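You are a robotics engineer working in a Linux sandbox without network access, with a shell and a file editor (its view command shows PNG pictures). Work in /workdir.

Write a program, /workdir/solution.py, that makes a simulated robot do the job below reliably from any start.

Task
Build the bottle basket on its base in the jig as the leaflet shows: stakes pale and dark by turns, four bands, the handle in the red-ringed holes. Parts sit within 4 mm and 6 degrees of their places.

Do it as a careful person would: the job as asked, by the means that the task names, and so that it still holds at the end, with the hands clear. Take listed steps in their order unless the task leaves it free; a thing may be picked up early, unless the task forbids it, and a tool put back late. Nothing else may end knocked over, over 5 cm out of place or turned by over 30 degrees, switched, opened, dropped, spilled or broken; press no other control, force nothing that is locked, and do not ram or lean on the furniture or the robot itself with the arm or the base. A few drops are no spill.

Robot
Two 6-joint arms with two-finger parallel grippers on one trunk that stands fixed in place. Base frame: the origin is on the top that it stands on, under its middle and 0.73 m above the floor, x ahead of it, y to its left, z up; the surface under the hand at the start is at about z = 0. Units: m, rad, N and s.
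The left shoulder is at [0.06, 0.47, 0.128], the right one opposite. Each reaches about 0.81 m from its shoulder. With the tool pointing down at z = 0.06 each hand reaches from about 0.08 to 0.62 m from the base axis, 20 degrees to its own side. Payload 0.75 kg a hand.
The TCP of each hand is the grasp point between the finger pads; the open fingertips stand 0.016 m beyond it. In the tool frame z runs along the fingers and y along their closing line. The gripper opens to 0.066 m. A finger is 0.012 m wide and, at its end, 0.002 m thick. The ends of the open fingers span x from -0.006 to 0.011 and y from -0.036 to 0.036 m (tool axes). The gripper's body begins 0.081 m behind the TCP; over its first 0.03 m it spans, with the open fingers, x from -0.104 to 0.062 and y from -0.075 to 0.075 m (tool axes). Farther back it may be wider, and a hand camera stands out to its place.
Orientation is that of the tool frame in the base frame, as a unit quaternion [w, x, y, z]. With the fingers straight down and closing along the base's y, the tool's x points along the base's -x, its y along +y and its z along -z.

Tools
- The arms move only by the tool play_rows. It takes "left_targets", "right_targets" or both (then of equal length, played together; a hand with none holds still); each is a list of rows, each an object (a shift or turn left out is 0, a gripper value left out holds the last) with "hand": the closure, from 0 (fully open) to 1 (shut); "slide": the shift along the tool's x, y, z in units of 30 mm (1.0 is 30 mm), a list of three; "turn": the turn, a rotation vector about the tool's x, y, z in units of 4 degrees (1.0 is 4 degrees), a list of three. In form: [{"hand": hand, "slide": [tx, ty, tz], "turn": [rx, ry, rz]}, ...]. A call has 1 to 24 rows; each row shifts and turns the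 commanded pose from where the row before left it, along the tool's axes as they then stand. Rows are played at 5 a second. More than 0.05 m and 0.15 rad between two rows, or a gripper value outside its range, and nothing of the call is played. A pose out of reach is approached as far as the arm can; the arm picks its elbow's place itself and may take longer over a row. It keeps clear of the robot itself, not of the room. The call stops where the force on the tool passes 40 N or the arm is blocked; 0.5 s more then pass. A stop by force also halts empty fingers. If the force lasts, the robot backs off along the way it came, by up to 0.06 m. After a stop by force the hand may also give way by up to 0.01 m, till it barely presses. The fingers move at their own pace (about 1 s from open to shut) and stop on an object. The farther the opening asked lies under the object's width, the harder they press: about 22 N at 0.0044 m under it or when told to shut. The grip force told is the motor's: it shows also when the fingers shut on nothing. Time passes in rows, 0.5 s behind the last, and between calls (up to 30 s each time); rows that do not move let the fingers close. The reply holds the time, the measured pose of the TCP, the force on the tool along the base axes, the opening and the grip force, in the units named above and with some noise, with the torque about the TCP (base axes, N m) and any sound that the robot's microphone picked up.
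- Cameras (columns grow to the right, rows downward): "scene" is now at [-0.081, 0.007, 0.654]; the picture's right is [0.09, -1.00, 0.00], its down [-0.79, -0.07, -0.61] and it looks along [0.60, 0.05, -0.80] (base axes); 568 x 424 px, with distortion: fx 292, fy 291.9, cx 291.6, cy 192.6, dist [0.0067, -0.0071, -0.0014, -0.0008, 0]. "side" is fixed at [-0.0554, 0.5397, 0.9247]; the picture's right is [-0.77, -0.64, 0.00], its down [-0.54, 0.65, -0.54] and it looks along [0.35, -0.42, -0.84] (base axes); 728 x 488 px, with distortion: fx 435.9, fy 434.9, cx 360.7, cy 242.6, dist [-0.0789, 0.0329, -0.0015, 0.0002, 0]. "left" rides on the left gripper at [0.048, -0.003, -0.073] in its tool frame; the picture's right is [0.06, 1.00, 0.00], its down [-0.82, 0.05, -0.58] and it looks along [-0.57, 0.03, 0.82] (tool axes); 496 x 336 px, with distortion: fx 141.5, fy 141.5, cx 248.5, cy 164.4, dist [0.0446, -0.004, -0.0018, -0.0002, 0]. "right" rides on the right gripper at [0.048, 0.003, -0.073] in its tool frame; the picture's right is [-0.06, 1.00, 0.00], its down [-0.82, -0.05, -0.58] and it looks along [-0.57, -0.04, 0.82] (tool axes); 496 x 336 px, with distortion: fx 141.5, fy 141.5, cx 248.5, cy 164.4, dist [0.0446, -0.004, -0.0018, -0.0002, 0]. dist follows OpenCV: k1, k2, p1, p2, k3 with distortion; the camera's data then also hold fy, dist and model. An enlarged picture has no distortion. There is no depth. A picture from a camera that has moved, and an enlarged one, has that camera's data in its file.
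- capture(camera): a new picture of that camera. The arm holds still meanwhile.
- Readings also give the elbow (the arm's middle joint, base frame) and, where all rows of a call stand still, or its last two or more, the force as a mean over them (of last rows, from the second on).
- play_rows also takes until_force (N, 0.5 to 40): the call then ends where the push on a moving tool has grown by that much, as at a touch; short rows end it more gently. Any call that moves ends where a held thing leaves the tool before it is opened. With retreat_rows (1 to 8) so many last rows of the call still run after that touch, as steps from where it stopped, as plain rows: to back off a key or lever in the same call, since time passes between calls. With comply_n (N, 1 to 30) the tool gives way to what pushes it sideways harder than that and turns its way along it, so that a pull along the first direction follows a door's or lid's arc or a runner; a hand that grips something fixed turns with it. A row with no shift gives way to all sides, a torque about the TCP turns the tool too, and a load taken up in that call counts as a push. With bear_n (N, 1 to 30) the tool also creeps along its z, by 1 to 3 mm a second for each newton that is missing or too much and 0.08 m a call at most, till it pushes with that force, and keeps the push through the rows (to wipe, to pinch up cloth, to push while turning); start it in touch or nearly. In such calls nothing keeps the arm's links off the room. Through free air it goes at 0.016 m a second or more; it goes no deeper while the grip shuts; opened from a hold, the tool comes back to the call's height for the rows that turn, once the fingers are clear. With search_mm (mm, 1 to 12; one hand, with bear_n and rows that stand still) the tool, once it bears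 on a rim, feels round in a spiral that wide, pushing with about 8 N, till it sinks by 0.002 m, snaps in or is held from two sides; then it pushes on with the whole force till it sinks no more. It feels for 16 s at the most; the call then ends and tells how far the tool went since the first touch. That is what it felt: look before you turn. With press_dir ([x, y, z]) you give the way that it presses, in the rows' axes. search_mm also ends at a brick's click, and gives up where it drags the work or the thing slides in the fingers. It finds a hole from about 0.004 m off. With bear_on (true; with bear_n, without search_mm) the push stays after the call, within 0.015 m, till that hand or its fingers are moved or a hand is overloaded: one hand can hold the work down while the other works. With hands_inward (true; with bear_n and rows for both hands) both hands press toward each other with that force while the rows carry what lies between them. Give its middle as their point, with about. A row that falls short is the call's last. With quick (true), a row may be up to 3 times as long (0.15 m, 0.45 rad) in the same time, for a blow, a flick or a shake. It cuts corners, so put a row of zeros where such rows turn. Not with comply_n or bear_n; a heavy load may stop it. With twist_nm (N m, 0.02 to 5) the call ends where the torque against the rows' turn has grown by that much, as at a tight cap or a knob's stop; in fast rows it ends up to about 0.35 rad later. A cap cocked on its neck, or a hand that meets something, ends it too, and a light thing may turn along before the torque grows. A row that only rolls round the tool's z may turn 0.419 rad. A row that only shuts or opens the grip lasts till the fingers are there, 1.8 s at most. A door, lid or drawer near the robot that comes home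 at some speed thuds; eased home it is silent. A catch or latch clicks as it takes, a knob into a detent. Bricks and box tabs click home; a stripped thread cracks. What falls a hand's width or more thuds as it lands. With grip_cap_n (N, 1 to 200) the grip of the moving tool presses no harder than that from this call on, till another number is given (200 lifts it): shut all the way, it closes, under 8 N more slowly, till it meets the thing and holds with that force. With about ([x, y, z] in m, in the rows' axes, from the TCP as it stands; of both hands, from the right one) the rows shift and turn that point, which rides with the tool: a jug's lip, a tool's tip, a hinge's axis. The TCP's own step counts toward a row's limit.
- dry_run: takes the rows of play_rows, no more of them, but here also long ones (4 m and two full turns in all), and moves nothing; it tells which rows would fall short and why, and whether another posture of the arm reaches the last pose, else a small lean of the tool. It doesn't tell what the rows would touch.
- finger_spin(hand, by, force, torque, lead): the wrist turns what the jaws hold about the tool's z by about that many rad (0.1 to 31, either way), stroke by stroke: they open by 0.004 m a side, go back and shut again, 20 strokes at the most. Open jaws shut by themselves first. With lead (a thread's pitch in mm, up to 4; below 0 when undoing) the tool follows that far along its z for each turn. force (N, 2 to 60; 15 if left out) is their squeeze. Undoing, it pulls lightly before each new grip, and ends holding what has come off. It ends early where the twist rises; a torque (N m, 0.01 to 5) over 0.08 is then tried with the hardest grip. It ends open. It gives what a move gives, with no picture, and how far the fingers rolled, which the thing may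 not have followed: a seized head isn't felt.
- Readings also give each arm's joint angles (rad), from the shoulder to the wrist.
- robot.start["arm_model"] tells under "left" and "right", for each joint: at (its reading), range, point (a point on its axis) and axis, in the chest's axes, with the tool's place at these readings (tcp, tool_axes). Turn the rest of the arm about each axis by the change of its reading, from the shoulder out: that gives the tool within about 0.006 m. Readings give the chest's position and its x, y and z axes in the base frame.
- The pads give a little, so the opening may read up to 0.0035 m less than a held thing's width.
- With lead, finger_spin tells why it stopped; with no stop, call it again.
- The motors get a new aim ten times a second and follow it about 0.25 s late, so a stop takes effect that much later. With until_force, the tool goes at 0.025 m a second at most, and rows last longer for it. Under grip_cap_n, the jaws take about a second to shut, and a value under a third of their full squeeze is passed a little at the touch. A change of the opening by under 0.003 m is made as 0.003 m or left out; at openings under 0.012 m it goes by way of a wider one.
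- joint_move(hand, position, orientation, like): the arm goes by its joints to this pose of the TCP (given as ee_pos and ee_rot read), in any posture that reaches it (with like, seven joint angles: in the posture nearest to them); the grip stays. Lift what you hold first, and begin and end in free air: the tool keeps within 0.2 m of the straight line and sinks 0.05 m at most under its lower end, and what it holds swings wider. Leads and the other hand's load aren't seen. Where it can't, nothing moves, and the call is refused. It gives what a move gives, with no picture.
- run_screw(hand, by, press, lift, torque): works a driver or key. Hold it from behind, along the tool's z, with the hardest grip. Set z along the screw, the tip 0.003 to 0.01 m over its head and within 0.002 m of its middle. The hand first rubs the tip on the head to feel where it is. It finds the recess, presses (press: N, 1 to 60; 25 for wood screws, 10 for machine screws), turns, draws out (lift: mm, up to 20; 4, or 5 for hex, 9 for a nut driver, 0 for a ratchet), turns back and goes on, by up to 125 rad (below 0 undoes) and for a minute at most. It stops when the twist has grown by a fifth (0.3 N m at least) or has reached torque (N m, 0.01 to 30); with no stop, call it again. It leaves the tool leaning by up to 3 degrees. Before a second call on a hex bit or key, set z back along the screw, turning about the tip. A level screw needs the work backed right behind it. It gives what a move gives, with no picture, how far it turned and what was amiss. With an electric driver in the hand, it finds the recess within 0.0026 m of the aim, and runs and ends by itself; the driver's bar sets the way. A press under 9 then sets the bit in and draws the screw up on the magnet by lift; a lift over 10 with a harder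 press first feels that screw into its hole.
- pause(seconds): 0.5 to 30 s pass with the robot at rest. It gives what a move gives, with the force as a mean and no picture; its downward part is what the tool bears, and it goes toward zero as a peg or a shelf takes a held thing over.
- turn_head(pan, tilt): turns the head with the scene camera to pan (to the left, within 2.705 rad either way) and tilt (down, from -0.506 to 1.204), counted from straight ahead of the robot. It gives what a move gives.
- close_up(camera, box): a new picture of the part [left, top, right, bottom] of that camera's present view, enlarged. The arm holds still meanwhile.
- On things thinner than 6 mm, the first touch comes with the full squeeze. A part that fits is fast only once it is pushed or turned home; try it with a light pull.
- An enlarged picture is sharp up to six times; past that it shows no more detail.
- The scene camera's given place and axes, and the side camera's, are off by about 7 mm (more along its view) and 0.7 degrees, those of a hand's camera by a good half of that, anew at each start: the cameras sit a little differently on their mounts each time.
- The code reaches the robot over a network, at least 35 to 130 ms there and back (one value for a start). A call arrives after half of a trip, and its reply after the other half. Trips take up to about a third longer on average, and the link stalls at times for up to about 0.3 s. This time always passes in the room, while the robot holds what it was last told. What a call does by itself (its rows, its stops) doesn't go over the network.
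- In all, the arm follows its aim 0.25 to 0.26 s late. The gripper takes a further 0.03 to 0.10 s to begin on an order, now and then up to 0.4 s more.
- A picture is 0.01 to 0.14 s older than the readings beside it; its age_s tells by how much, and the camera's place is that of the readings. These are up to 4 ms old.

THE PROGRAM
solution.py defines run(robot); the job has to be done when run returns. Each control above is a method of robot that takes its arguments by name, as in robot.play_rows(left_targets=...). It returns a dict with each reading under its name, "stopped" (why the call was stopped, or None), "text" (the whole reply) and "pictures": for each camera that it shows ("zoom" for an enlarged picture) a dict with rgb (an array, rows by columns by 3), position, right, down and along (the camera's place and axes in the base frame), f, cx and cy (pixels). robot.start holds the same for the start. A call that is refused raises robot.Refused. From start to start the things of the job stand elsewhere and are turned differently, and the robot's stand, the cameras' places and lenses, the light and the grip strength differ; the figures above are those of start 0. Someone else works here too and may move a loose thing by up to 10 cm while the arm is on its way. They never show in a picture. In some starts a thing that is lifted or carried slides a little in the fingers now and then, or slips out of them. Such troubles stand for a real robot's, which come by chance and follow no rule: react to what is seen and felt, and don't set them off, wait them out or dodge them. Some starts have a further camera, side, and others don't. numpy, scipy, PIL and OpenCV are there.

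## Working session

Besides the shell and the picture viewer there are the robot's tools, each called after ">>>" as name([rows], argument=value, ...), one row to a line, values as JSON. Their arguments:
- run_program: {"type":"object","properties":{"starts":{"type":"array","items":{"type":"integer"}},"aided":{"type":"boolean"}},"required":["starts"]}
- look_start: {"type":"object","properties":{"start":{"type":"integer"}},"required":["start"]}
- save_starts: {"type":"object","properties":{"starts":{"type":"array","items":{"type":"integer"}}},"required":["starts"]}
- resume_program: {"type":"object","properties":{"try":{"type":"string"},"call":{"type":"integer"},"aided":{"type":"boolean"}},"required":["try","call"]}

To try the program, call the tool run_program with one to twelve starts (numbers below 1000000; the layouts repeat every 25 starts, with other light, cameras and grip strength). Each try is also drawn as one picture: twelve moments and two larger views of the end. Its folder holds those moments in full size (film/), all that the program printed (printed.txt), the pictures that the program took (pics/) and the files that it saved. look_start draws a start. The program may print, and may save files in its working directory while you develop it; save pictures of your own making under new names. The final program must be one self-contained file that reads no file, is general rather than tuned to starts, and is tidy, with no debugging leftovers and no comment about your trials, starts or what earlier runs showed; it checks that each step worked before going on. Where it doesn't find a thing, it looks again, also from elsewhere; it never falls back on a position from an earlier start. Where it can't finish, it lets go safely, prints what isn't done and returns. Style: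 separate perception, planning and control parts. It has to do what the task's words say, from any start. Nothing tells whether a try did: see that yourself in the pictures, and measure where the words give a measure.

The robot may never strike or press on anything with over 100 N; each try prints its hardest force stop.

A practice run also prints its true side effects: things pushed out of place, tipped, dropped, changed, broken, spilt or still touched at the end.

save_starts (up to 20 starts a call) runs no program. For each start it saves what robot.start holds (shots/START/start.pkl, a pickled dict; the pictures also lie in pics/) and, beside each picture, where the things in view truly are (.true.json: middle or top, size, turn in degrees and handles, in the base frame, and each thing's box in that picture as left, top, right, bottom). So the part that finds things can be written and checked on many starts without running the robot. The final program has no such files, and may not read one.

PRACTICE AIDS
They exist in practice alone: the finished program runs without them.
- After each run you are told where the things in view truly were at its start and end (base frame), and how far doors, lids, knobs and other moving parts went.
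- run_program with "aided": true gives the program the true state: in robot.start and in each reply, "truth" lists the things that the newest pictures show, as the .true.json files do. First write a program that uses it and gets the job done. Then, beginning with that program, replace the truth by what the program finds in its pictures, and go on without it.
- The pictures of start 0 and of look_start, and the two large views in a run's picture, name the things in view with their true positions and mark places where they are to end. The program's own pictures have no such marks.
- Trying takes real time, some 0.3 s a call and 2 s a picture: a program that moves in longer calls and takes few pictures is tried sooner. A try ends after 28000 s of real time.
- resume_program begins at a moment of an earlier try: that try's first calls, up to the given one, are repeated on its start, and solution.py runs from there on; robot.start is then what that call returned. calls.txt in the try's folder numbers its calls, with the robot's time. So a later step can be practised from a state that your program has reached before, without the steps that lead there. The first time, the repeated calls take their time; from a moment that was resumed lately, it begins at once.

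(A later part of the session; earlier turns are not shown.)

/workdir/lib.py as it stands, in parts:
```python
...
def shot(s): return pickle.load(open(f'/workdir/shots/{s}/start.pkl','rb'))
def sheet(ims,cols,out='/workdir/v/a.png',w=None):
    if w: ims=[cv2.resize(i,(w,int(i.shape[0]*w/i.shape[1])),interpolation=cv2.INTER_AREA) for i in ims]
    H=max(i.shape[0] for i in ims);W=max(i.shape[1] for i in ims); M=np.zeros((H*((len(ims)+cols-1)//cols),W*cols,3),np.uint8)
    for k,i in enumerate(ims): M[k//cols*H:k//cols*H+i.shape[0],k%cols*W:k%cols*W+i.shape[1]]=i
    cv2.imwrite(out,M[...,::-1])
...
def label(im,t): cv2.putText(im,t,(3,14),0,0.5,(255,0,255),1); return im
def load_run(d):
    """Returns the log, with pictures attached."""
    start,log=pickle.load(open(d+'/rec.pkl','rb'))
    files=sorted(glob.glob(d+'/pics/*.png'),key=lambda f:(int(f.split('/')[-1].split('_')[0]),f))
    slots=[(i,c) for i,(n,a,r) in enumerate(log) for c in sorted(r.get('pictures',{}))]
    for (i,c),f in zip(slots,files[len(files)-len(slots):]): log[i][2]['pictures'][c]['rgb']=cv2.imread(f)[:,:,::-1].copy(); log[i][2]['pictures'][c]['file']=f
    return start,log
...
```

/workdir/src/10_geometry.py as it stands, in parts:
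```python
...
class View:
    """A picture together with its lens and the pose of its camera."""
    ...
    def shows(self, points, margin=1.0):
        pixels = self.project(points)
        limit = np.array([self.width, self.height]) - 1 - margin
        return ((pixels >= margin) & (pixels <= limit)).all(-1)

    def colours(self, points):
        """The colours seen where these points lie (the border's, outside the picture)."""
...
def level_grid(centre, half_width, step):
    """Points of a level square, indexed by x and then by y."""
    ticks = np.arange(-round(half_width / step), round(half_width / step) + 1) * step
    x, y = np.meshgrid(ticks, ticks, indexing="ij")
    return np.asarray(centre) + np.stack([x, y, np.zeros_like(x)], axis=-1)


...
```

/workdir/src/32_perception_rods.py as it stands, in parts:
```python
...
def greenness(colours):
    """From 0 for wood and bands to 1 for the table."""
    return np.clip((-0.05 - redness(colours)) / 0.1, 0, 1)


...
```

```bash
        lookout = shifted(frame @ plan.hold, 0.09 * UP)
        self.shop.travel(arm, lookout)
        arm.grip(0.03)
        view = arm.look(apply(frame, circle(TOP, 0.09)))
        seen, score = fit_band([view], frame, TOP, (0.008, 0.008, 0.002, 0.01, 0.01, 0.001),
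                               apply(arm.pose, arm.shape))
        note(arm.side, "lying", mm(seen[:3, 3] - frame[:3, 3]), score, end=" ")  # dev
        if score < self.SEEN:
            raise Trouble("a band is no longer where it lay")
        frame = shifted(frame, level(seen[:3, 3] - frame[:3, 3]))
        arm.line_up(frame @ plan.hold, TOP, 0.03, 0.002)
        arm.lower(TOP, (frame @ plan.hold)[2, 3], step=0.007)
        arm.grip(0.0)
        note("op", arm.opening * 1e3, end=" ")  # dev
        if not arm.holds(BAND_WALL):
            arm.grip(0.03)
            raise Trouble("a band was not gripped")
        held = inverse(arm.pose) @ frame
        held[1, 3] = inverse(plan.hold)[1, 3]
        arm.load = apply(held, self.OUTLINE)
        arm.rise(0.03, 0.01)
        arm.rise(STAKE_TOP - 0.005, 0.03)
        return self.measure_held(arm, plan, held)

    def measure_held(self, arm, plan, held):
        """The band's frame in the tool frame, as the hand's camera shows it."""
        if not arm.holds(BAND_WALL):
            raise Trouble("a band has slipped from the fingers")
        view = arm.look(apply(arm.pose @ held, circle(BAND_HEIGHT / 2 * UP, 0.085)))
        frame = arm.pose @ held
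        seen, score = fit_band([view], frame, plan.pinch, (0.002, 0.001, 0.002, 0.05, 0.04, 0.06),
                               apply(arm.pose, gripper_surface(BAND_WALL)))
        note("held", mm(seen[:3, 3] - frame[:3, 3]), np.degrees(turn_vector(inverse(frame) @ seen)), score, end=" ")  # dev
        if score < self.SEEN:
            raise Trouble("a band is not seen in the fingers")
        held = inverse(arm.pose) @ seen
        arm.load = apply(held, self.OUTLINE)
        return held

    def slip_over(self, arm, plan, held):
        """Brings the band's lower rim down past the tops of all stakes."""
        entry = pose(at_height(plan.place[:3, 3], STAKE_TOP), plan.place[:3, :3])
        self.shop.travel(arm, shifted(entry @ inverse(held), 0.028 * UP))
        offset = np.zeros(3)
        for _ in range(5):
            held = self.measure_held(arm, plan, held)
            arm.line_up(shifted(entry, offset) @ inverse(held), held[:3, 3], 0.010, 0.0008)
            arm.lower(held[:3, 3], STAKE_TOP - 0.014, step=0.003)
            before, held = held, self.measure_held(arm, plan, held)
            frame = arm.pose @ held
            if apply(frame, band_wall(24, 0.0))[:, 2].max() < STAKE_TOP - 0.005:
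                return held
            note("CAUGHT\n    ", end="")  # dev
            offset = 0.5 * offset - 0.002 * unit(level(frame[:3, 2] - (arm.pose @ before)[:3, 2]))
            arm.rise(0.035, 0.01)
        raise Trouble("a band does not pass the stakes")

    def centre_top_band(self):
        """Checks that the newest band lies on the stack and pushes it to the middle."""
        seat = at_height(self.scene.base.centre, BASE_TOP + self.scene.layers * BAND_HEIGHT)
        for left in reversed(range(4)):
            seen, score = fit_band([self.shop.look_at_basket()], pose(seat), TOP,
                                   (0.004, 0.004, 0.0003, 0.003, 0.003, 0.001))
            offset = level(seen[:3, 3] - seat)
            note("\n    seated", mm(offset), score, truth_near(self.shop.link, "band", seat), end=" ")  # dev
            if score < self.SEEN or np.linalg.norm(offset) > 0.011:
                raise Trouble("a band has not come down on the stack")
            if np.linalg.norm(offset) < 0.002 or self.scene.layers == 0 or not left:
                return
            self.shop.nudge(seat + BAND_OUTSIDE * unit(offset) + (BAND_HEIGHT - 0.005) * UP, -unit(offset))


class HandleWork:
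    """Stands the handle in the red-ringed holes."""

    OUTLINE = np.vstack([shaft(0, LEG_LENGTH)[::3], shaft(0, LEG_LENGTH, HANDLE_SPAN)[::3], arch(0, 180, 15)])

    def __init__(self, shop):
        self.shop, self.scene = shop, shop.scene

    def set(self):
        note("\n%d" % ncall(), "handle", end=" ")  # dev
        arm, standing, hold, seat = self.choose()
        held = self.take(arm, standing, hold)
        held = self.insert(arm, held, seat)
        arm.grip(0.02)
        arm.move(arm.pose @ pose((0, 0, -0.045)), 0.01)
        self.scene.handle = seat
        self.check(arm, seat, hold)

    def choose(self):
        for arm in self.shop.arms_near(self.scene.block.mean(0)):
            standing = standing_handle(*sorted(self.scene.block, key=lambda f: np.linalg.norm(f - arm.reach.shoulder)))
            for standing in (standing, standing @ pose((HANDLE_SPAN, 0, 0), turn(np.pi * UP))):
                plan = plan_handle(arm.reach, self.scene, standing)
                if plan is not None:
                    return (arm, standing, *plan)
        raise Trouble("the handle is out of reach")

    def take(self, arm, frame, hold):
        """Draws the handle out of its block. Returns its frame in the tool frame."""
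        arm.grip(FULL_OPENING)
        self.shop.travel(arm, shifted(frame @ hold @ pose((0, 0, -0.07)), 0.03 * UP))
        view = arm.look(apply(frame, 1.15 * self.OUTLINE))
        features = [Rod(shaft(0, 0.09), (0.015, 0.015)), Rod(shaft(0, 0.09, HANDLE_SPAN), (0.012, 0.012)),
                    Rod(arch(10, 70), (0.008, 0.008)), Rod(arch(70, 130), (0.005, 0.005))]
        seen = measure_part(frame, (0.008, 0.008, 0.001, 0.02, 0.005, 0.06), [(view, features, 1)])
        note("standing", mm(seen.frame[:3, 3] - frame[:3, 3]), seen.scores, seen.misfit, end=" ")  # dev
        if not seen.shows(slice(3)):
            raise Trouble("the handle is not seen in its block")
        frame = pose(seen.frame[:3, 3], turn(bearing(seen.frame[:3, 0]) * UP))
        arm.grip(0.03)
        arm.line_up(frame @ hold, TOP, 0.02, 0.0012)
        arm.lower(TOP, (frame @ hold)[2, 3], step=0.007)
        arm.grip(0.0)
        note("op", arm.opening * 1e3, end=" ")  # dev
        if not arm.holds(2 * STAKE_RADIUS):
            arm.grip(0.03)
            raise Trouble("the handle was not gripped")
        self.scene.handle = None
        held = inverse(arm.pose) @ frame
        arm.load = apply(held, self.OUTLINE)
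        arm.rise(0.04, 0.008)
        arm.rise(0.1)
        return self.measure_held(arm, held, 0.0)

    def measure_held(self, arm, held, hidden):
        """The handle's frame in the tool frame, from both cameras; so much of its legs is hidden."""
        if not arm.holds(2 * STAKE_RADIUS):
            raise Trouble("the handle has slipped from the fingers")
        far = self.shop.head.look(apply(arm.pose @ held, 1.15 * self.OUTLINE))
        near = arm.look(apply(arm.pose @ held, [(-0.02, 0, 0), (0.136, 0, -0.06), *(1.1 * HANDLE_TIPS)]))
        length = LEG_LENGTH - max(hidden, 0.012)
        by_head = [Rod(arch(110, 175), (0.008, 0.008)), Rod(arch(60, 110), (0.005, 0.005))]
        by_hand = [Rod(shaft(0.022, max(length, 0.05)), (0.003, 0.005))]
        if hidden == 0:
            by_head.append(Rod(shaft(0, 0.1, HANDLE_SPAN), (0.004, 0.005)))
            by_hand += [Rod(shaft(0.08, length, HANDLE_SPAN), (0.005, 0.005)),
                        *[End(tip, -UP, 0.005) for tip in HANDLE_TIPS]]
        frame = arm.pose @ held
        seen = measure_part(frame, (0.0015, 0.0015, 0.002, 0.03, 0.04, 0.03), [(far, by_head, 5), (near, by_hand, 1)])
        note("held", mm(apply(inverse(frame) @ seen.frame, [TOP, *HANDLE_TIPS]) - [TOP, *HANDLE_TIPS]), seen.scores, seen.misfit, end=" ")  # dev
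        held = inverse(arm.pose) @ seen.frame
        arm.load = apply(held, self.OUTLINE)
        return held

    def insert(self, arm, held, seat):
        """Lets the legs down inside the bands and into their holes."""
        def tool_for(z, offset=np.zeros(3)):
            return shifted(seat, (z - HOLE_FLOOR) * UP + offset) @ inverse(held)

        def tips():
            return apply(arm.pose @ held, HANDLE_TIPS)

        rim = BASE_TOP + len(BAND_ORDER) * BAND_HEIGHT
        self.shop.travel(arm, tool_for(STAKE_TOP + 0.012))
        held = self.measure_held(arm, held, 0.0)
        middle = apply(held, HANDLE_TIPS.mean(0))
        for ledge in rim - BAND_HEIGHT * np.arange(len(BAND_ORDER)):
            arm.line_up(tool_for(ledge), middle, 0.008, 0.001)
            arm.lower(middle, ledge - 0.007, step=0.003)
            note("\n    ledge", ncall(), mm(tips() - self.scene.base.centre), end=" ")  # dev
            self.measure_held(arm, held, rim - ledge + 0.02)  # dev
        for offset in search_offsets(0.001):
            arm.line_up(tool_for(BASE_TOP, offset), middle, 0.007, 0.0008)
            arm.lower(middle, BASE_TOP - 0.011, firm_until=BASE_TOP - 0.003)
            note("\n    down", ncall(), mm(tips() - self.scene.base.centre), end=" ")  # dev
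            before, held = held, self.measure_held(arm, held, rim - BASE_TOP + 0.02)
            if tips()[:, 2].max() < BASE_TOP - 0.005:
                arm.line_up(tool_for(HOLE_FLOOR + 0.002), held[:3, 3], 0.003, 0.0008)
                return held
            note("MISS", end=" ")  # dev
            middle = apply(held, HANDLE_TIPS.mean(0))
            arm.rise(BASE_TOP + 0.007 - tips()[:, 2].min(), 0.005)
        raise Trouble("the handle does not go into its holes")

    def check(self, arm, seat, hold):
        arm.grip(FULL_OPENING)
        arm.move(shifted(seat @ hold @ pose((0, 0, -0.07)), 0.03 * UP))
        near = arm.look(apply(seat, 1.2 * arch(0, 180)))
        self.shop.clear_view()
        far = self.shop.head.look(apply(seat, 1.15 * self.OUTLINE))
        features = [Rod(arch(0, 60), (0.012, 0.015)), Rod(arch(60, 120), (0.012, 0.012)), Rod(arch(120, 180), (0.006, 0.006))]
        seen = measure_part(seat @ pose(), (0.002, 0.008, 0.008, 0.06, 0.01, 0.01), [(far, features, 3), (near, features, 3)])
        note("\ncheck", mm(apply(inverse(seat) @ seen.frame, [TOP, (0.058, 0, 0.058), *HANDLE_TIPS]) - [TOP, (0.058, 0, 0.058), *HANDLE_TIPS]), seen.scores, seen.misfit)  # dev


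class Job:
    """The leaflet's steps, in their order."""

    def __init__(self, robot):
        self.shop = shop = Workshop(robot)
        stakes = StakeWork(shop)
        bands, handle = BandWork(shop, stakes), HandleWork(shop)
        self.steps = [("finding the parts", shop.survey)]
        self.steps += [(f"checking the {arm.side} arm", partial(shop.calibrate, arm)) for arm in shop.arms]
        self.steps += [(f"{shade} stakes", partial(stakes.set_all, shade)) for shade in STAKE_HOLES]
        self.steps += [(f"{colour} band", partial(persist, bands.set_next, 3)) for colour in BAND_ORDER]
        self.steps += [("handle", handle.set)]

    def build(self):
        while self.steps:
            self.steps[0][1]()
            self.steps.pop(0)
            checkpoint()  # dev


def run(robot):
    job = Job(robot)
    restore(job)  # dev
    try:
        job.build()
        print("The basket is built.")
    except (Trouble, robot.Refused) as trouble:
        print(f"Stopped because {trouble}. Not done: {', '.join(name for name, _ in job.steps)}.")
E
python3 - <<'E'
s=open('/workdir/src/10_geometry.py').read()
s=s.replace("from dataclasses import dataclass\n","from dataclasses import dataclass\nfrom functools import partial\n")
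open('/workdir/src/10_geometry.py','w').write(s)
s=open('/workdir/src/32_perception_rods.py').read()
s=s.replace('''SHADES = {''','''def standing_handle(foot, other_foot):
    """The frame of the handle in its block."""
    return pose(at_height(foot, RACK_FLOOR + LEG_LENGTH), turn(bearing(other_foot - foot) * UP))


SHADES = {''')
open('/workdir/src/32_perception_rods.py','w').write(s)
s=open('/workdir/src/34_perception_bands.py').read()
s=s.replace("    frame, total, score = guess, np.zeros(6), 0.0\n","    frame, total, score, spread = guess, np.zeros(6), 0.0, np.asarray(spread)\n")
open('/workdir/src/34_perception_bands.py','w').write(s)
s=open('/workdir/src/50_control.py').read()
s=s.replace("        self.load = np.zeros((0, 3))  ","        self.sightings = 0                      # how many holes its model has learnt from\n        self.load = np.zeros((0, 3))  ")
s=s.replace('''    def look(self, points):
        """An enlarged picture of these points from the hand''','''    def holds(self, width):
        """Whether the shut fingers stand as they do on a thing this thick. Their pads give a little."""
        return max(width - 0.0028, 0.0007) < self.opening < width + 0.0025

    def look(self, points):
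        """An enlarged picture of these points from the hand''')
s=s.replace('''        """Goes to a pose in a straight line."""
''','''        """Goes to a pose in a straight line."""
        if target is None:
            raise Trouble(f"a place is beyond the {self.side} arm's reach")
''')
open('/workdir/src/50_control.py','w').write(s)
E
cat > dev_rec.py <<'E'


# ---- development only ----
import pickle as _pickle, traceback as _tb, copy as _copy
np.set_printoptions(precision=4, suppress=True, linewidth=160)
class _Recorder:
    def __init__(s, robot):
        s._r = robot; s.start = robot.start; s.Refused = robot.Refused; s.log = []
    def __getattr__(s, name):
        def call(**k):
            try: r = getattr(s._r, name)(**k)
            except s.Refused as e:
                s.log.append((name, k, {'refused': str(e)})); raise
            c = dict(r); c['pictures'] = {n: {a: b for a, b in p.items() if a != 'rgb'} for n, p in r.get('pictures', {}).items()}
            s.log.append((name, k, c)); return r
        return call
_run = run
_REC = [None]; _JOB = [None]; _STATES = {}; _BASE = [0]
def _load():
    st = _pickle.load(open('/workdir/runs/%s/states.pkl' % RESUME[0], 'rb')); return st['start'], st['states'][RESUME[1]]
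def run(robot):
    replaying = getattr(robot, 'replaying', 0) is True
    rec = _REC[0] = robot if replaying else _Recorder(robot)
    real = rec.start
    if RESUME: rec.start = _load()[0]; _BASE[0] = RESUME[1]
    try: _run(rec)
    finally:
        if not replaying:
            _pickle.dump((real, rec.log), open('rec.pkl', 'wb')); _pickle.dump(dict(start=rec.start, states=_STATES), open('states.pkl', 'wb'))
            print('\n' + ' '.join('%s=%d' % kv for kv in _COUNT.items()), 'calls', ncall())
def checkpoint():
    job = _JOB[0]; shop = job.shop; sc = dict(vars(shop.scene)); sc['base'] = (sc['base'].centre, sc['base'].angle)
    _STATES[ncall()] = _copy.deepcopy(dict(scene=sc, corr=shop.head.correction, lens=dict(shop.head.lens.picture, rgb=np.zeros((shop.head.lens.height, shop.head.lens.width, 0))), left=len(job.steps),
        arms=[(a.model.values, a.model.weight, a.aim, a.sag, a.sightings) for a in shop.arms]))
def restore(job):
    _JOB[0] = job
    if not RESUME: return
    st = _load()[1]; shop = job.shop; shop.link.call('pause', seconds=0.5)
    vars(shop.scene).update(st['scene']); shop.scene.base = Base(*st['scene']['base']); shop.head.correction = st['corr']; shop.head.lens = View(st['lens']); del job.steps[:len(job.steps) - st['left']]
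    for a, v in zip(shop.arms, st['arms']): a.model.values, a.model.weight, a.aim, a.sag, a.sightings = v; a.joints = a.read_joints()
def mm(v): return '[' + ' '.join('%.1f' % (a * 1e3) for a in np.ravel(v)) + ']'
def ncall(): return _BASE[0] + len(_REC[0].log)
_COUNT = {}; _NOTES = []
def note(*a, end='\n'):
    def f(x):
        if isinstance(x, (float, np.floating)): return '%.2f' % x
        if isinstance(x, np.ndarray): return '[' + ' '.join('%.2f' % v for v in x.ravel()) + ']'
        return str(x)
    t = ' '.join(map(f, a)); _NOTES.append(t + end)
    for w in ('MISS', 'TROUBLE', 'CAUGHT', 'nudge'):
        if w in t: _COUNT[w] = _COUNT.get(w, 0) + 1
    if getattr(_REC[0], 'replaying', 0) is True: print(t, end=end)
    else: open('notes.txt', 'a').write(t + end)
def truth_near(link, name, near):
    t = [t for t in link.readings.get('truth', []) if name in t['name']]
    if not t: return None
    t = min(t, key=lambda t: np.linalg.norm(np.array(t['centre']) - near)); return t['centre'], t['tilt']
E
cat > d.sh <<'E'
# sh d.sh [run call]
cat src/[1-6]*.py dev_rec.py > solution.py
if [ -n "$1" ]; then echo "RESUME = ('$1', $2)" >> solution.py; else echo "RESUME = None" >> solution.py; fi
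python3 -m pyflakes solution.py 2>/dev/null | head; python3 -c "import ast;ast.parse(open('solution.py').read())"
E
sh d.sh; cat > t13.py <<'E'
from lib import *
st=shot(0)
class L: readings=st
arms=[Arm(L,s) for s in ('left','right')]
for cx,cy in ((0.355,0.06),(0.355,-0.04),(0.305,-0.04),(0.355,0.01)):
    sc=Scene([a.reach.shoulder for a in arms]); sc.base=Base(np.array([cx,cy,0.026]),np.pi/2); sc.stakes=set(range(16))-{0,8}
    sc.block=np.array([(cx+0.045,cy-0.409,0),(cx+0.045,cy-0.293,0)]); sc.handle=standing_handle(*sc.block)
    print('base',cx,cy)
    for arm,ps in ((arms[1],[(0.15,-0.31),(0.09,-0.27),(0.24,-0.47),(0.16,-0.02)]),(arms[0],[(0.34,0.56),(0.12,0.10),(0.22,0.37)])):
        for p in ps:
            t=time.time(); sc.layers=1; pl=plan_band(arm.reach,sc,pose((*p,0)))
            print('  ',arm.side,p,None if pl is None else ('lean %d side %d swivel %d z %.3f'%(round(np.degrees(np.arcsin(pl.hold[0,2]))),-np.sign(pl.pinch[1]),np.degrees(wrapped(bearing(pl.pick[:3,0])-arm.reach.facing(pl.pick[:3,3]))),pl.place[2,3])),round(time.time()-t,1))
    t=time.time(); pl=plan_handle(arms[1].reach,sc,sc.handle); print('  handle',None if pl is None else (np.degrees(np.arccos(-pl[0][2,2])),np.degrees(bearing(pl[0][:3,2]))),round(time.time()-t,1))
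    for z,r in ((0.069,0.0665),(0.093,0.0665),(0.124,0.06)):
        print('  nudge',z,''.join(next((a.side[0] for a in arms if plan_nudge(a.reach,at_height(sc.base.centre+r*heading(t),z),-heading(t),sc.stake_pillars()) is not None),'-') for t in np.arange(16)*np.pi/8))
E
python3 t13.py
```

```text
base 0.355 0.06
   right (0.15, -0.31) lean 18 side 1 swivel 99 z 0.100 0.9
   right (0.09, -0.27) lean 18 side 1 swivel 90 z 0.100 0.8
   right (0.24, -0.47) lean 18 side 1 swivel 70 z 0.100 0.8
   right (0.16, -0.02) lean 18 side 1 swivel -20 z 0.100 0.7
   left (0.34, 0.56) lean 6 side -1 swivel 0 z 0.092 0.2
   left (0.12, 0.1) lean 6 side -1 swivel 9 z 0.092 0.2
   left (0.22, 0.37) lean 6 side -1 swivel -70 z 0.092 0.2
  handle (np.float64(27.999999999999996), np.float64(-35.0)) 0.0
  nudge 0.069 lllllllllllllr-l
  nudge 0.093 llllllllllllllrl
  nudge 0.124 llllllllllllllll
base 0.355 -0.04
   right (0.15, -0.31) lean 18 side 1 swivel 99 z 0.100 0.7
   right (0.09, -0.27) lean 12 side 1 swivel 90 z 0.094 0.5
   right (0.24, -0.47) lean 6 side 1 swivel 70 z 0.092 0.2
   right (0.16, -0.02) lean 6 side 1 swivel 70 z 0.092 0.2
   left (0.34, 0.56) lean 6 side -1 swivel 0 z 0.098 0.2
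   left (0.12, 0.1) lean 6 side -1 swivel 0 z 0.098 0.2
   left (0.22, 0.37) lean 6 side -1 swivel -70 z 0.098 0.2
  handle (np.float64(27.999999999999996), np.float64(-35.0)) 0.0
  nudge 0.069 rrlllrllllrrrrrr
  nudge 0.093 lllllllllllrrrrr
  nudge 0.124 lllllrllllllrrrr
base 0.305 -0.04
   right (0.15, -0.31) lean 18 side 1 swivel 99 z 0.100 0.7
   right (0.09, -0.27) lean 12 side 1 swivel 90 z 0.094 0.5
   right (0.24, -0.47) lean 6 side 1 swivel 9 z 0.092 0.2
   right (0.16, -0.02) lean 6 side 1 swivel -110 z 0.092 0.2
   left (0.34, 0.56) lean 6 side -1 swivel 0 z 0.092 0.2
   left (0.12, 0.1) lean 6 side -1 swivel 0 z 0.092 0.2
   left (0.22, 0.37) lean 6 side -1 swivel -70 z 0.092 0.2
  handle (np.float64(27.999999999999996), np.float64(-35.0)) 0.0
  nudge 0.069 rllllllllllrrrrr
  nudge 0.093 llllllllllllrrrr
  nudge 0.124 llllllllllllrrrl
base 0.355 0.01
   right (0.15, -0.31) lean 18 side 1 swivel 99 z 0.100 0.8
   right (0.09, -0.27) lean 12 side 1 swivel 90 z 0.094 0.5
   right (0.24, -0.47) lean 6 side 1 swivel 70 z 0.092 0.2
   right (0.16, -0.02) lean 6 side 1 swivel -70 z 0.092 0.2
   left (0.34, 0.56) lean 6 side -1 swivel 0 z 0.092 0.2
   left (0.12, 0.1) lean 6 side -1 swivel 0 z 0.092 0.2
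   left (0.22, 0.37) lean 6 side -1 swivel -70 z 0.092 0.2
  handle (np.float64(27.999999999999996), np.float64(-35.0)) 0.0
  nudge 0.069 llllllllllllrrrr
  nudge 0.093 llllllllllllrrrr
  nudge 0.124 lllllllllllllrrl
```

>>> run_program(starts=[0,16], aided=true)

```text
start 0: the program ran to its end; ended at 836 s after 779 calls; force stops 0; side effects: none; picture: runs/017_start0/film.png
truly, at the start (base frame, m): pale stake middle [0.4, 0.311, 0.069], turned -90.0 degrees; pale stake middle [0.44, 0.311, 0.069], turned -90.0 degrees; pale stake middle [0.4, 0.277, 0.069], turned -90.0 degrees; pale stake middle [0.44, 0.277, 0.069], turned -90.0 degrees; pale stake middle [0.4, 0.243, 0.069], turned -90.0 degrees; pale stake middle [0.441, 0.242, 0.069], turned -90.0 degrees; pale stake middle [0.399, 0.208, 0.069], turned -90.0 degrees; pale stake middle [0.44, 0.209, 0.069], turned -90.0 degrees; dark stake middle [0.4, -0.091, 0.069], turned -90.0 degrees; dark stake middle [0.44, -0.091, 0.069], turned -90.0 degrees; dark stake middle [0.4, -0.125, 0.069], turned -90.0 degrees; dark stake middle [0.44, -0.125, 0.069], turned -90.0 degrees; dark stake middle [0.4, -0.159, 0.069], turned -90.0 degrees; dark stake middle [0.44, -0.159, 0.069], turned -90.0 degrees; black woven band middle [0.164, -0.105, 0.012], turned -83.0 degrees; striped woven band middle [0.273, 0.474, 0.012], turned 179.0 degrees
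truly, at the end (base frame, m): pale stake middle [0.372, 0.008, 0.073], turned -114.0 degrees; pale stake middle [0.407, 0.081, 0.073], turned -132.0 degrees; pale stake middle [0.407, 0.037, 0.073], turned -101.0 degrees; pale stake middle [0.3, 0.039, 0.073], turned -144.0 degrees; pale stake middle [0.331, 0.007, 0.073], turned -112.0 degrees; pale stake middle [0.301, 0.083, 0.073], turned -82.0 degrees; pale stake middle [0.376, 0.111, 0.073], turned -102.0 degrees; pale stake middle [0.333, 0.114, 0.073], turned -110.0 degrees; dark stake middle [0.393, 0.018, 0.073], turned -81.0 degrees; dark stake middle [0.312, 0.02, 0.073], turned -74.0 degrees; dark stake middle [0.411, 0.061, 0.073], turned -103.0 degrees; dark stake middle [0.296, 0.061, 0.073], turned -69.0 degrees; dark stake middle [0.395, 0.1, 0.073], turned -43.0 degrees; dark stake middle [0.314, 0.102, 0.073], turned -68.0 degrees; black woven band middle [0.352, 0.058, 0.038], turned -148.0 degrees; striped woven band middle [0.353, 0.06, 0.086], turned -113.0 degrees
The basket is built.

MISS=6 nudge=4 calls 779

start 16: the program ran to its end; ended at 50 s after 45 calls; force stops 0; side effects: none; picture: runs/017_start16/film.png
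truly, at the start (base frame, m): pale stake middle [0.35, 0.211, 0.069], turned -90.0 degrees; pale stake middle [0.39, 0.211, 0.069], turned -90.0 degrees; pale stake middle [0.35, 0.177, 0.069], turned -90.0 degrees; pale stake middle [0.39, 0.177, 0.069], turned -90.0 degrees; pale stake middle [0.35, 0.143, 0.069], turned -90.0 degrees; pale stake middle [0.391, 0.142, 0.069], turned -90.0 degrees; pale stake middle [0.349, 0.108, 0.069], turned -90.0 degrees; pale stake middle [0.39, 0.109, 0.069], turned -90.0 degrees; dark stake middle [0.35, -0.191, 0.069], turned -90.0 degrees; dark stake middle [0.39, -0.191, 0.069], turned -90.0 degrees; dark stake middle [0.35, -0.225, 0.069], turned -90.0 degrees; dark stake middle [0.39, -0.225, 0.069], turned -90.0 degrees; dark stake middle [0.35, -0.259, 0.069], turned -90.0 degrees; dark stake middle [0.39, -0.259, 0.069], turned -90.0 degrees; black woven band middle [0.088, -0.166, 0.012], turned 111.0 degrees; striped woven band middle [0.242, 0.356, 0.012], turned 122.0 degrees
truly, at the end (base frame, m): pale stake middle [0.35, 0.211, 0.069], turned -90.0 degrees; pale stake middle [0.39, 0.211, 0.069], turned -90.0 degrees; pale stake middle [0.35, 0.177, 0.069], turned -90.0 degrees; pale stake middle [0.39, 0.177, 0.069], turned -90.0 degrees; pale stake middle [0.35, 0.143, 0.069], turned -90.0 degrees; pale stake middle [0.391, 0.142, 0.069], turned -90.0 degrees; pale stake middle [0.349, 0.108, 0.069], turned -90.0 degrees; pale stake middle [0.39, 0.109, 0.069], turned -90.0 degrees; dark stake middle [0.35, -0.191, 0.069], turned -90.0 degrees; dark stake middle [0.39, -0.191, 0.069], turned -90.0 degrees; dark stake middle [0.35, -0.225, 0.069], turned -90.0 degrees; dark stake middle [0.39, -0.225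, 0.069], turned -90.0 degrees; dark stake middle [0.35, -0.259, 0.069], turned -90.0 degrees; dark stake middle [0.39, -0.259, 0.069], turned -90.0 degrees; black woven band middle [0.088, -0.166, 0.012], turned 111.0 degrees; striped woven band middle [0.242, 0.356, 0.012], turned 122.0 degrees
Stopped because a place is beyond the right arm's reach. Not done: dark stakes, pale stakes, black band, striped band, striped band, red band, handle.

TROUBLE=3 calls 45
```

```bash
cd /workdir && cat runs/017_start16/notes.txt | cut -c1-250; echo ======; cat runs/017_start0/notes.txt | cut -c1-420
```

```text
Base(centre=array([ 0.309, -0.035,  0.026]), angle=1.5707963267948966)
dark [65.0 -186.0 -26.0] 1.12
pale [72.0 201.0 -26.0] 0.73
handle [42.0 -347.0 -26.0] 1.29
(16 0.0) (16 0.0) (16 0.0) (16 2.5) (16 0.6) (16 0.8) (16 0.8) (16 1.6) (13 1.1) (13 0.5) 
 left [5.0 8.7 -3.9 -21.1 -10.7 -0.0 -3.9 -1.8 0.1 0.9 -0.3 2.0 3.3 2.8 0.4 5.7 1.7 1.9 0.3 -1.2]
(16 0.0) (16 0.0) (16 0.0) (16 0.9) (13 1.1) (13 0.3) 
 right [-2.7 1.6 5.1 10.0 0.1 15.7 -3.4 -1.8 1.2 2.0 -6.5 -0.4 1.7 1.5 4.5 3.6 0.8 -2.5 -4.7 -0.7]
rack dark [-1.0 -3.0 0.0] 0.99

45 dark 14 TROUBLE a place is beyond the right arm's reach

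45 dark 14 TROUBLE a place is beyond the right arm's reach

45 dark 14 TROUBLE a place is beyond the right arm's reach
======
Base(centre=array([0.356, 0.061, 0.026]), angle=1.5707963267948966)
dark [63.0 -185.0 -26.0] 1.30
pale [71.0 203.0 -26.0] 0.78
handle [42.0 -349.0 -26.0] 1.29
(15 0.0) (16 0.0) (16 0.0) (16 0.6) (16 0.3) (16 0.1) (13 0.4) (14 0.3) 
 left [-14.6 -1.8 1.7 64.3 -13.0 -72.8 2.6 -1.2 1.8 -0.5 -3.3 0.5 1.6 3.3 1.7 4.8 0.4 -2.1 0.4 3.7]
(16 0.0) (16 0.0) (16 0.0) (16 0.7) (16 0.6) (16 0.4) (16 0.4) (16 0.4) (16 0.3) (13 0.7) (13 0.2) 
 right [-0.5 2.5 -2.7 0.4 14.7 -4.1 -3.8 -1.8 0.3 -0.3 -1.8 -0.7 -1.4 -1.4 2.4 1.5 1.0 -3.2 -1.7 -0.1]
rack dark [1.0 -3.0 0.0] 0.88

51 dark 14 racked [1.3 2.5 0.1] [0.69 0.66] 0.72 op 5.80 (9 0.1) held [-0.1 -1.3 0.2 1.8 -1.6 0.2] [0.72 0.63 0.60] 1.36 lu 66 70 76 [-0.5 -1.1 -10.0] held [0.0 0.2 -0.3 -0.1 -0.1 -0.3] [0.72 0.65] 0.23 
79 dark 12 racked [3.1 0.3 0.2] [0.73 0.70] 0.83 op 5.70 (8 0.1) held [-0.2 -1.3 0.7 0.4 -0.4 0.7] [0.69 0.55 0.60] 1.48 lu 99 107 112 [-0.4 -0.6 -11.5] held [0.0 0.2 -0.1 0.0 0.2 -0.1] [0.72 0.58] 0.19 
115 dark 2 racked [2.7 1.6 0.2] [0.73 0.67] 0.82 op 5.80 (7 0.3) held [0.0 -1.0 0.8 1.1 -0.9 0.8] [0.67 0.64 0.66] 1.06 lu 133 136 141 [-0.5 -2.4 -9.4] held [-0.0 0.0 -0.2 -0.0 0.0 -0.2] [0.70 0.66] 0.05 
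144 dark 10 racked [3.1 0.6 0.2] [0.72 0.66] 0.82 op 5.80 (6 0.4) held [-0.4 -1.5 -1.0 0.7 -0.3 -1.0] [0.70 0.49 0.63] 1.66 lu 163 173 177 [0.8 0.6 0.1] held [0.2 0.3 0.8 0.1 0.1 0.8] [0.68 0.64] 0.44 MISS
    (6 0.2) held [-0.2 -0.2 0.1 -1.7 0.3 0.1] [0.73 0.68 0.61] 0.37 lu 182 186 192 [-0.7 -1.4 -10.1] held [0.0 0.2 0.1 0.1 0.2 0.1] [0.62 0.65] 0.19 
195 dark 4 racked [3.1 1.6 0.2] [0.74 0.66] 0.93 op 5.80 (6 0.2) held [-0.0 -0.9 0.2 1.0 -1.3 0.2] [0.70 0.58 0.60] 0.93 lu 216 219 223 [-1.8 -3.6 -11.2] held [-0.0 -0.0 -0.2 0.0 0.1 -0.2] [0.58 0.63] 0.09 
226 dark 6 racked [2.8 1.5 0.2] [0.71 0.69] 0.83 op 5.80 (6 0.1) held [-0.1 -1.0 0.2 0.6 -0.6 0.2] [0.72 0.66 0.59] 1.11 lu 246 249 254 [-2.5 -3.5 -11.4] held [-0.0 -0.1 -0.1 -0.0 -0.1 -0.1] [0.67 0.69] 0.10 
tops 2[-3.9 -1.8] 12[-1.5 3.6]
rack pale [25.0 -8.0 0.0] 0.60
rack pale [-4.0 -4.0 0.0] 0.65

264 pale 9 racked [-0.4 -0.3 -0.0] [0.44 0.63] 0.29 op 5.70 (5 0.4) held [-0.1 -0.5 -0.6 -0.6 0.4 -0.6] [0.54 0.64 0.59] 0.65 lu 277 282 287 [-2.2 2.2 -9.6] held [0.0 -0.3 -0.0 -0.0 1.0 -0.0] [0.56 0.63] 0.60 
290 pale 11 racked [-0.0 0.3 0.0] [0.46 0.61] 0.27 op 5.60 (3 0.4) held [-0.1 -0.3 -0.8 -0.8 -0.5 -0.8] [0.40 0.63 0.48] 0.43 lu 309 313 318 [-1.0 3.8 -12.3] held [-0.0 0.1 -0.0 0.2 -1.2 -0.0] [0.44 0.63] 0.53 
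321 pale 7 racked [-0.1 0.1 -0.0] [0.44 0.64] 0.26 op 5.70 (3 1.0) held [-0.1 -0.7 -2.0 2.2 -0.1 -2.0] [0.56 0.65 0.57] 0.99 lu 336 340 345 [-0.4 3.1 -12.0] held [-0.1 0.9 -0.2 0.5 -2.3 -0.1] [0.31 0.49] 1.58 
348 pale 13 racked [-0.1 -0.7 -0.0] [0.51 0.57] 0.39 op 5.60 (2 0.4) held [0.0 -0.6 -0.3 0.3 0.0 -0.3] [0.62 0.63 0.60] 0.69 lu 364 368 372 [1.7 -0.8 -0.2] held [-0.2 -0.4 -1.3 -0.2 -0.3 -1.3] [0.30 0.60] 0.54 MISS
    (2 0.2) held [0.1 0.6 1.3 -0.3 -0.3 1.3] [0.66 0.63 0.56] 0.80 lu 377 380 384 [-0.8 2.1 -9.3] held [-0.6 2.3 -1.4 -0.7 2.5 -1.4] [0.35 0.39] 2.42 
387 pale 5 racked [0.1 -0.5 0.0] [0.49 0.58] 0.29 op 5.70 (2 0.5) held [-0.1 -0.6 -0.4 -1.5 0.5 -0.4] [0.59 0.60 0.54] 0.86 lu 407 410 414 [-0.2 2.1 -11.0] held [-0.3 1.0 -1.9 -0.4 2.6 -1.9] [0.33 0.36] 1.30 
417 pale 15 racked [-0.8 -2.8 -0.1] [0.48 0.60] 1.65 op 5.70 (1 0.5) held [0.0 -0.7 -0.9 1.6 0.3 -0.9] [0.58 0.57 0.56] 0.91 lu 431 435 439 [-0.4 3.7 -10.0] held [-0.0 0.1 -0.0 0.1 -0.8 -0.0] [0.72 0.42] 0.41 
442 pale 3 racked [1.7 -1.1 0.1] [0.51 0.64] 0.68 op 5.70 (1 0.1) held [-0.0 -0.9 -0.6 0.4 -0.8 -0.6] [0.49 0.53 0.58] 0.91 lu 456 460 464 [2.8 -2.4 -0.7] held [0.1 0.3 0.5 0.0 0.5 0.5] [0.54 0.68] 0.38 MISS
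    (1 0.3) held [-0.4 -0.0 0.1 -6.0 -0.5 0.2] [0.52 0.66 0.40] 0.94 lu 469 471 475 [-1.5 3.4 -12.4] held [0.0 0.1 0.3 0.1 -1.1 0.3] [0.61 0.63] 0.47 
478 pale 1 racked [-0.1 -0.5 -0.0] [0.50 0.66] 0.22 op 5.70 (1 0.3) held [-0.1 -0.0 -1.6 2.0 -0.4 -1.6] [0.53 0.50 0.64] 0.55 lu 491 493 497 [-1.8 3.9 -12.3] held [0.1 -0.5 0.5 0.0 0.4 0.5] [0.71 0.59] 0.65 
tops 12[-2.1 4.5] 9[-5.1 2.7]

503 black 
tops 12[-2.1 4.5] 9[-5.1 2.7]
[('red', '[273.6 263.9]'), ('striped', '[197.2 -307.3]'), ('black', '[164.6 -103.7]'), ('striped', '[272.0 474.0]')] right lying [0.3 -0.4 1.5] 0.71 op 1.60 held [1.3 2.0 -0.4] [-0.13 -0.42 -1.45] 0.78 held [-0.6 -0.1 -0.0] [-0.05 0.74 0.24] 0.76 held [0.3 0.0 -0.1] [0.16 0.20 -0.27] 0.71 let go [0.1 -0.6 69.5] 
    seated [-0.3 -1.8 0.0] 0.57 ([0.354, 0.059, 0.038], 0) 
534 striped 
tops 12[-0.9 4.5] 9[-5.1 2.7]
[('red', '[273.3 263.6]'), ('striped', '[197.1 -307.4]'), ('striped', '[272.0 474.0]')] right lying [0.2 0.0 0.9] 0.64 op 3.10 held [-0.1 -0.0 0.1] [0.12 0.67 -0.23] 0.75 held [0.5 -0.2 -0.1] [-0.19 -0.14 -0.18] 0.70 held [0.6 0.1 -0.7] [0.66 0.09 -0.60] 0.69 let go [1.5 -1.2 70.3] 
    seated [-0.2 -2.3 0.0] 0.59 ([0.354, 0.059, 0.038], 0) nudge left [0.5 0.3 3.4] 
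    seated [0.1 0.4 0.0] 0.57 ([0.354, 0.059, 0.038], 0) 
575 striped 
tops 12[0.3 4.5] 9[-4.8 2.7] 15[-1.5 -4.2]
[('red', '[273.5 263.8]'), ('striped', '[272.0 474.0]')] left lying [1.9 1.1 2.0] 0.58 op 1.60 held [-1.0 0.8 -0.0] [-0.48 0.24 -0.59] 0.61 held [-0.6 -0.4 -0.8] [-0.49 0.01 -0.36] 0.60 held [0.3 1.2 0.8] [-0.29 0.89 0.39] 0.59 let go [1.4 0.2 67.3] 
    seated [2.1 2.4 0.0] 0.58 ([0.357, 0.063, 0.086], 0) nudge left [1.5 -0.6 2.8] 
    seated [-1.5 -2.3 0.0] 0.60 ([0.353, 0.058, 0.086], 0) nudge left [-0.1 0.2 4.6] 
    seated [0.4 0.7 0.0] 0.57 ([0.355, 0.061, 0.086], 0) 
630 red 
tops 6[3.0 2.7] 12[0.3 4.8] 5[3.3 2.7] 7[1.5 3.6] 9[-4.8 2.7] 15[-1.5 -4.2]
[('red', '[273.5 264.0]')] left lying [0.3 -0.3 1.6] 0.68 op 2.10 held [1.3 -1.9 1.7] [-0.92 0.63 1.71] 0.64 held [0.0 -0.0 -0.3] [-0.31 -0.19 -0.03] 0.64 held [1.6 1.7 -10.4] [5.86 0.74 1.38] 0.52 let go [-0.9 1.3 74.1] 
    seated [-3.2 4.4 0.0] 0.66 ([0.355, 0.061, 0.086], 0) nudge left [1.3 -1.2 1.9] 
    seated [-0.3 0.7 0.0] 0.63 ([0.356, 0.06, 0.086], 0) 
666 handle standing [6.0 -1.3 0.5] [0.68 0.71 0.68 0.58] 2.59 op 6.00 held [-0.6 -0.7 -0.4 0.2 0.5 -0.4 0.2 -0.2 0.3] [0.56 0.67 0.64 0.72 0.77 0.69 0.76] 0.96 held [-0.1 -0.2 0.7 -0.4 0.8 0.7 -0.4 0.8 0.4] [0.58 0.63 0.68 0.73 0.76 0.50 0.64] 1.28 
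    ledge 692 [-0.8 -62.1 90.7 -1.2 53.9 89.0] held [0.0 0.3 0.1 -0.1 0.3 0.1 -0.1 -0.1 -0.0] [0.58 0.63 0.68] 0.36 
    ledge 705 [-1.5 -55.9 65.6 -2.2 60.1 64.7] held [-0.2 0.4 0.1 -0.3 0.4 0.1 -0.3 0.5 0.0] [0.59 0.59 0.73] 0.44 
    ledge 715 [-0.8 -55.8 40.9 -0.6 60.2 40.5] held [-0.0 0.0 0.4 -0.6 -0.8 0.4 -0.6 -0.6 -0.1] [0.57 0.56 0.65] 0.47 
    ledge 722 [-1.0 -59.0 18.5 -1.2 57.0 17.4] held [0.3 -0.1 0.8 1.2 -0.0 0.8 1.2 0.2 1.6] [0.55 0.58 0.77] 0.71 
    down 730 [-3.2 -60.6 -9.1 -3.0 55.4 -10.7] held [1.3 2.9 5.0 -4.2 -12.2 5.9 -4.6 -20.5 2.2] [0.53 0.65 0.42] 7.54 MISS 
    down 738 [3.1 -53.5 4.5 2.4 62.4 6.1] held [-1.6 -1.1 -2.3 5.8 6.8 -1.8 5.6 7.6 4.6] [0.50 0.59 0.69] 3.39 MISS 
    down 750 [1.9 -55.6 2.9 2.4 60.4 4.0] held [-0.4 -0.2 -0.7 2.5 2.9 -0.7 2.5 2.8 1.8] [0.53 0.62 0.66] 1.22 MISS 
    down 761 [-2.8 -59.2 -11.4 -3.2 56.8 -13.8] held [1.2 1.2 3.5 -2.9 -10.2 4.0 -3.0 -15.4 1.0] [0.52 0.61 0.36] 4.76 
check [0.0 -0.8 0.4 -0.0 -2.6 0.4 0.1 1.1 0.4 0.1 -0.7 0.5] [0.60 0.58 0.52 0.73 0.52 0.66] 2.58
```

View /workdir/runs/017_start0/film.png

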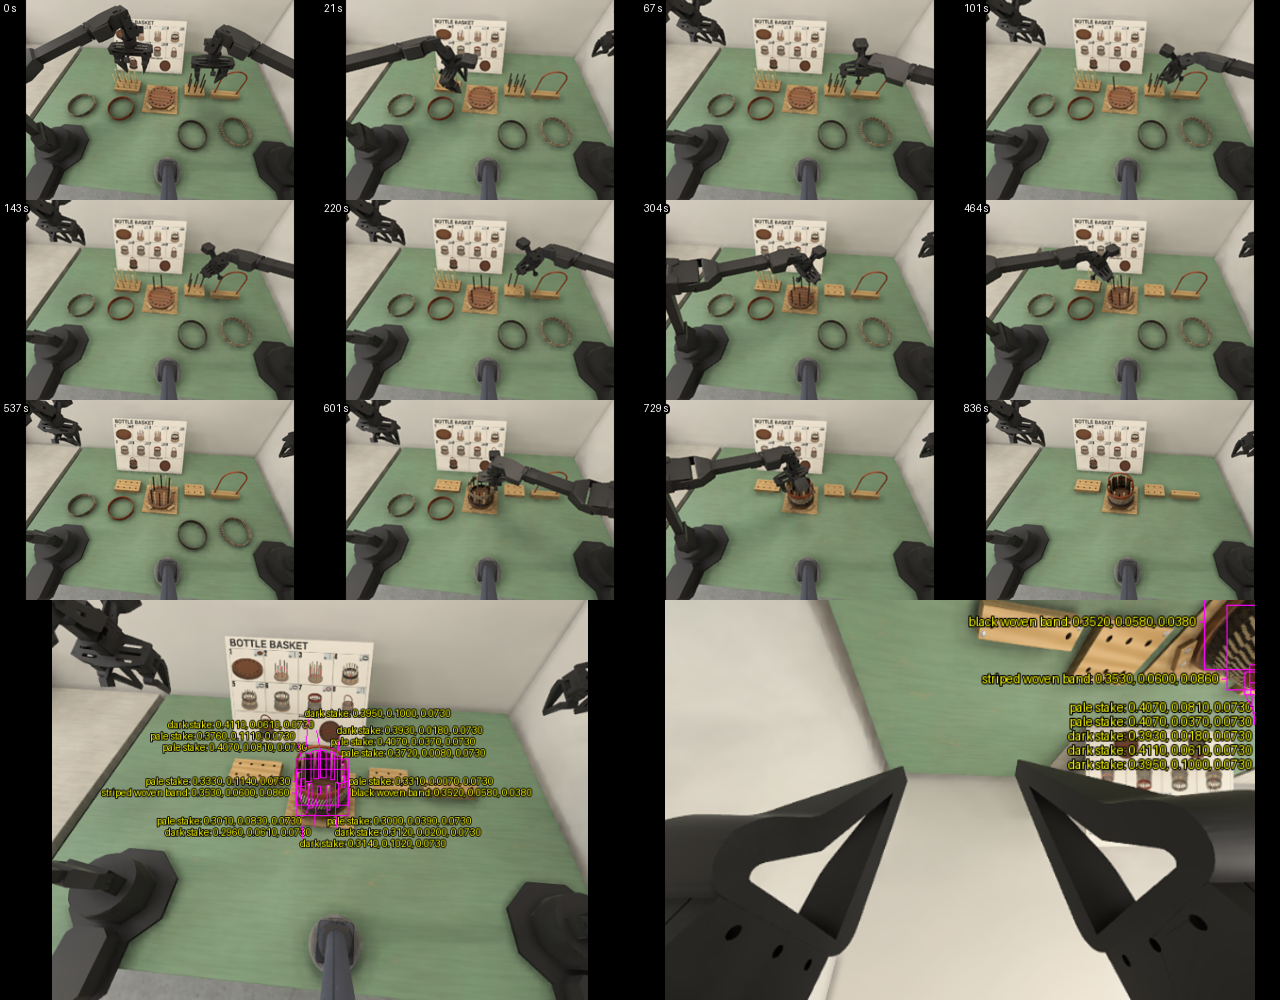

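```bash
cd /workdir && cat > t14.py <<'E'
from lib import *
for s in range(20):
    v=View(shot(s)['pictures']['scene']); g=level_grid((0.3,0,0),0.9,0.005); m=(greenness(v.colours(g))>0.8)&v.shows(g)
    m=ndimage.binary_opening(m,np.ones((5,5))); l,n=ndimage.label(m); big=l==np.bincount(l[l>0]).argmax(); p=g[big]
    print(s,p[:,1].min().round(3),p[:,1].max().round(3),p[:,0].min().round(3),p[:,0].max().round(3),end=' | ')
_,log=load_run('runs/017_start0')
idx=[i for i,(n,a,r) in enumerate(log) if r.get('pictures') and (640<i<652 or 727<i<735 or i>772)]
sheet([label(list(log[i][2]['pictures'].values())[0]['rgb'].copy(),str(i)) for i in idx],3,w=520); print(idx)
E
python3 t14.py
```

```text
0 -0.57 -0.05 -0.075 0.77 | 1 -0.66 0.435 -0.135 0.755 | 2 -0.665 0.575 -0.13 0.72 | 3 -0.57 -0.04 -0.235 0.775 | 4 -0.57 0.695 -0.095 0.785 | 5 0.095 0.435 -0.065 0.365 | 6 -0.62 0.655 -0.185 0.8 | 7 -0.035 0.69 -0.06 0.79 | 8 -0.57 0.68 -0.17 0.765 | 9 0.025 0.705 -0.075 0.775 | 10 -0.565 0.675 -0.065 0.76 | 11 0.445 0.695 0.385 0.765 | 12 -0.56 0.695 -0.08 0.765 | 13 -0.59 -0.055 -0.14 0.8 | 14 -0.55 0.7 -0.14 0.75 | 15 -0.555 0.68 -0.265 0.775 | 16 -0.41 0.605 -0.25 0.73 | 17 -0.04 0.675 -0.065 0.76 | 18 -0.615 0.63 -0.25 0.755 | 19 -0.61 0.625 -0.23 0.76 | [645, 647, 730, 731, 776, 778]
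```

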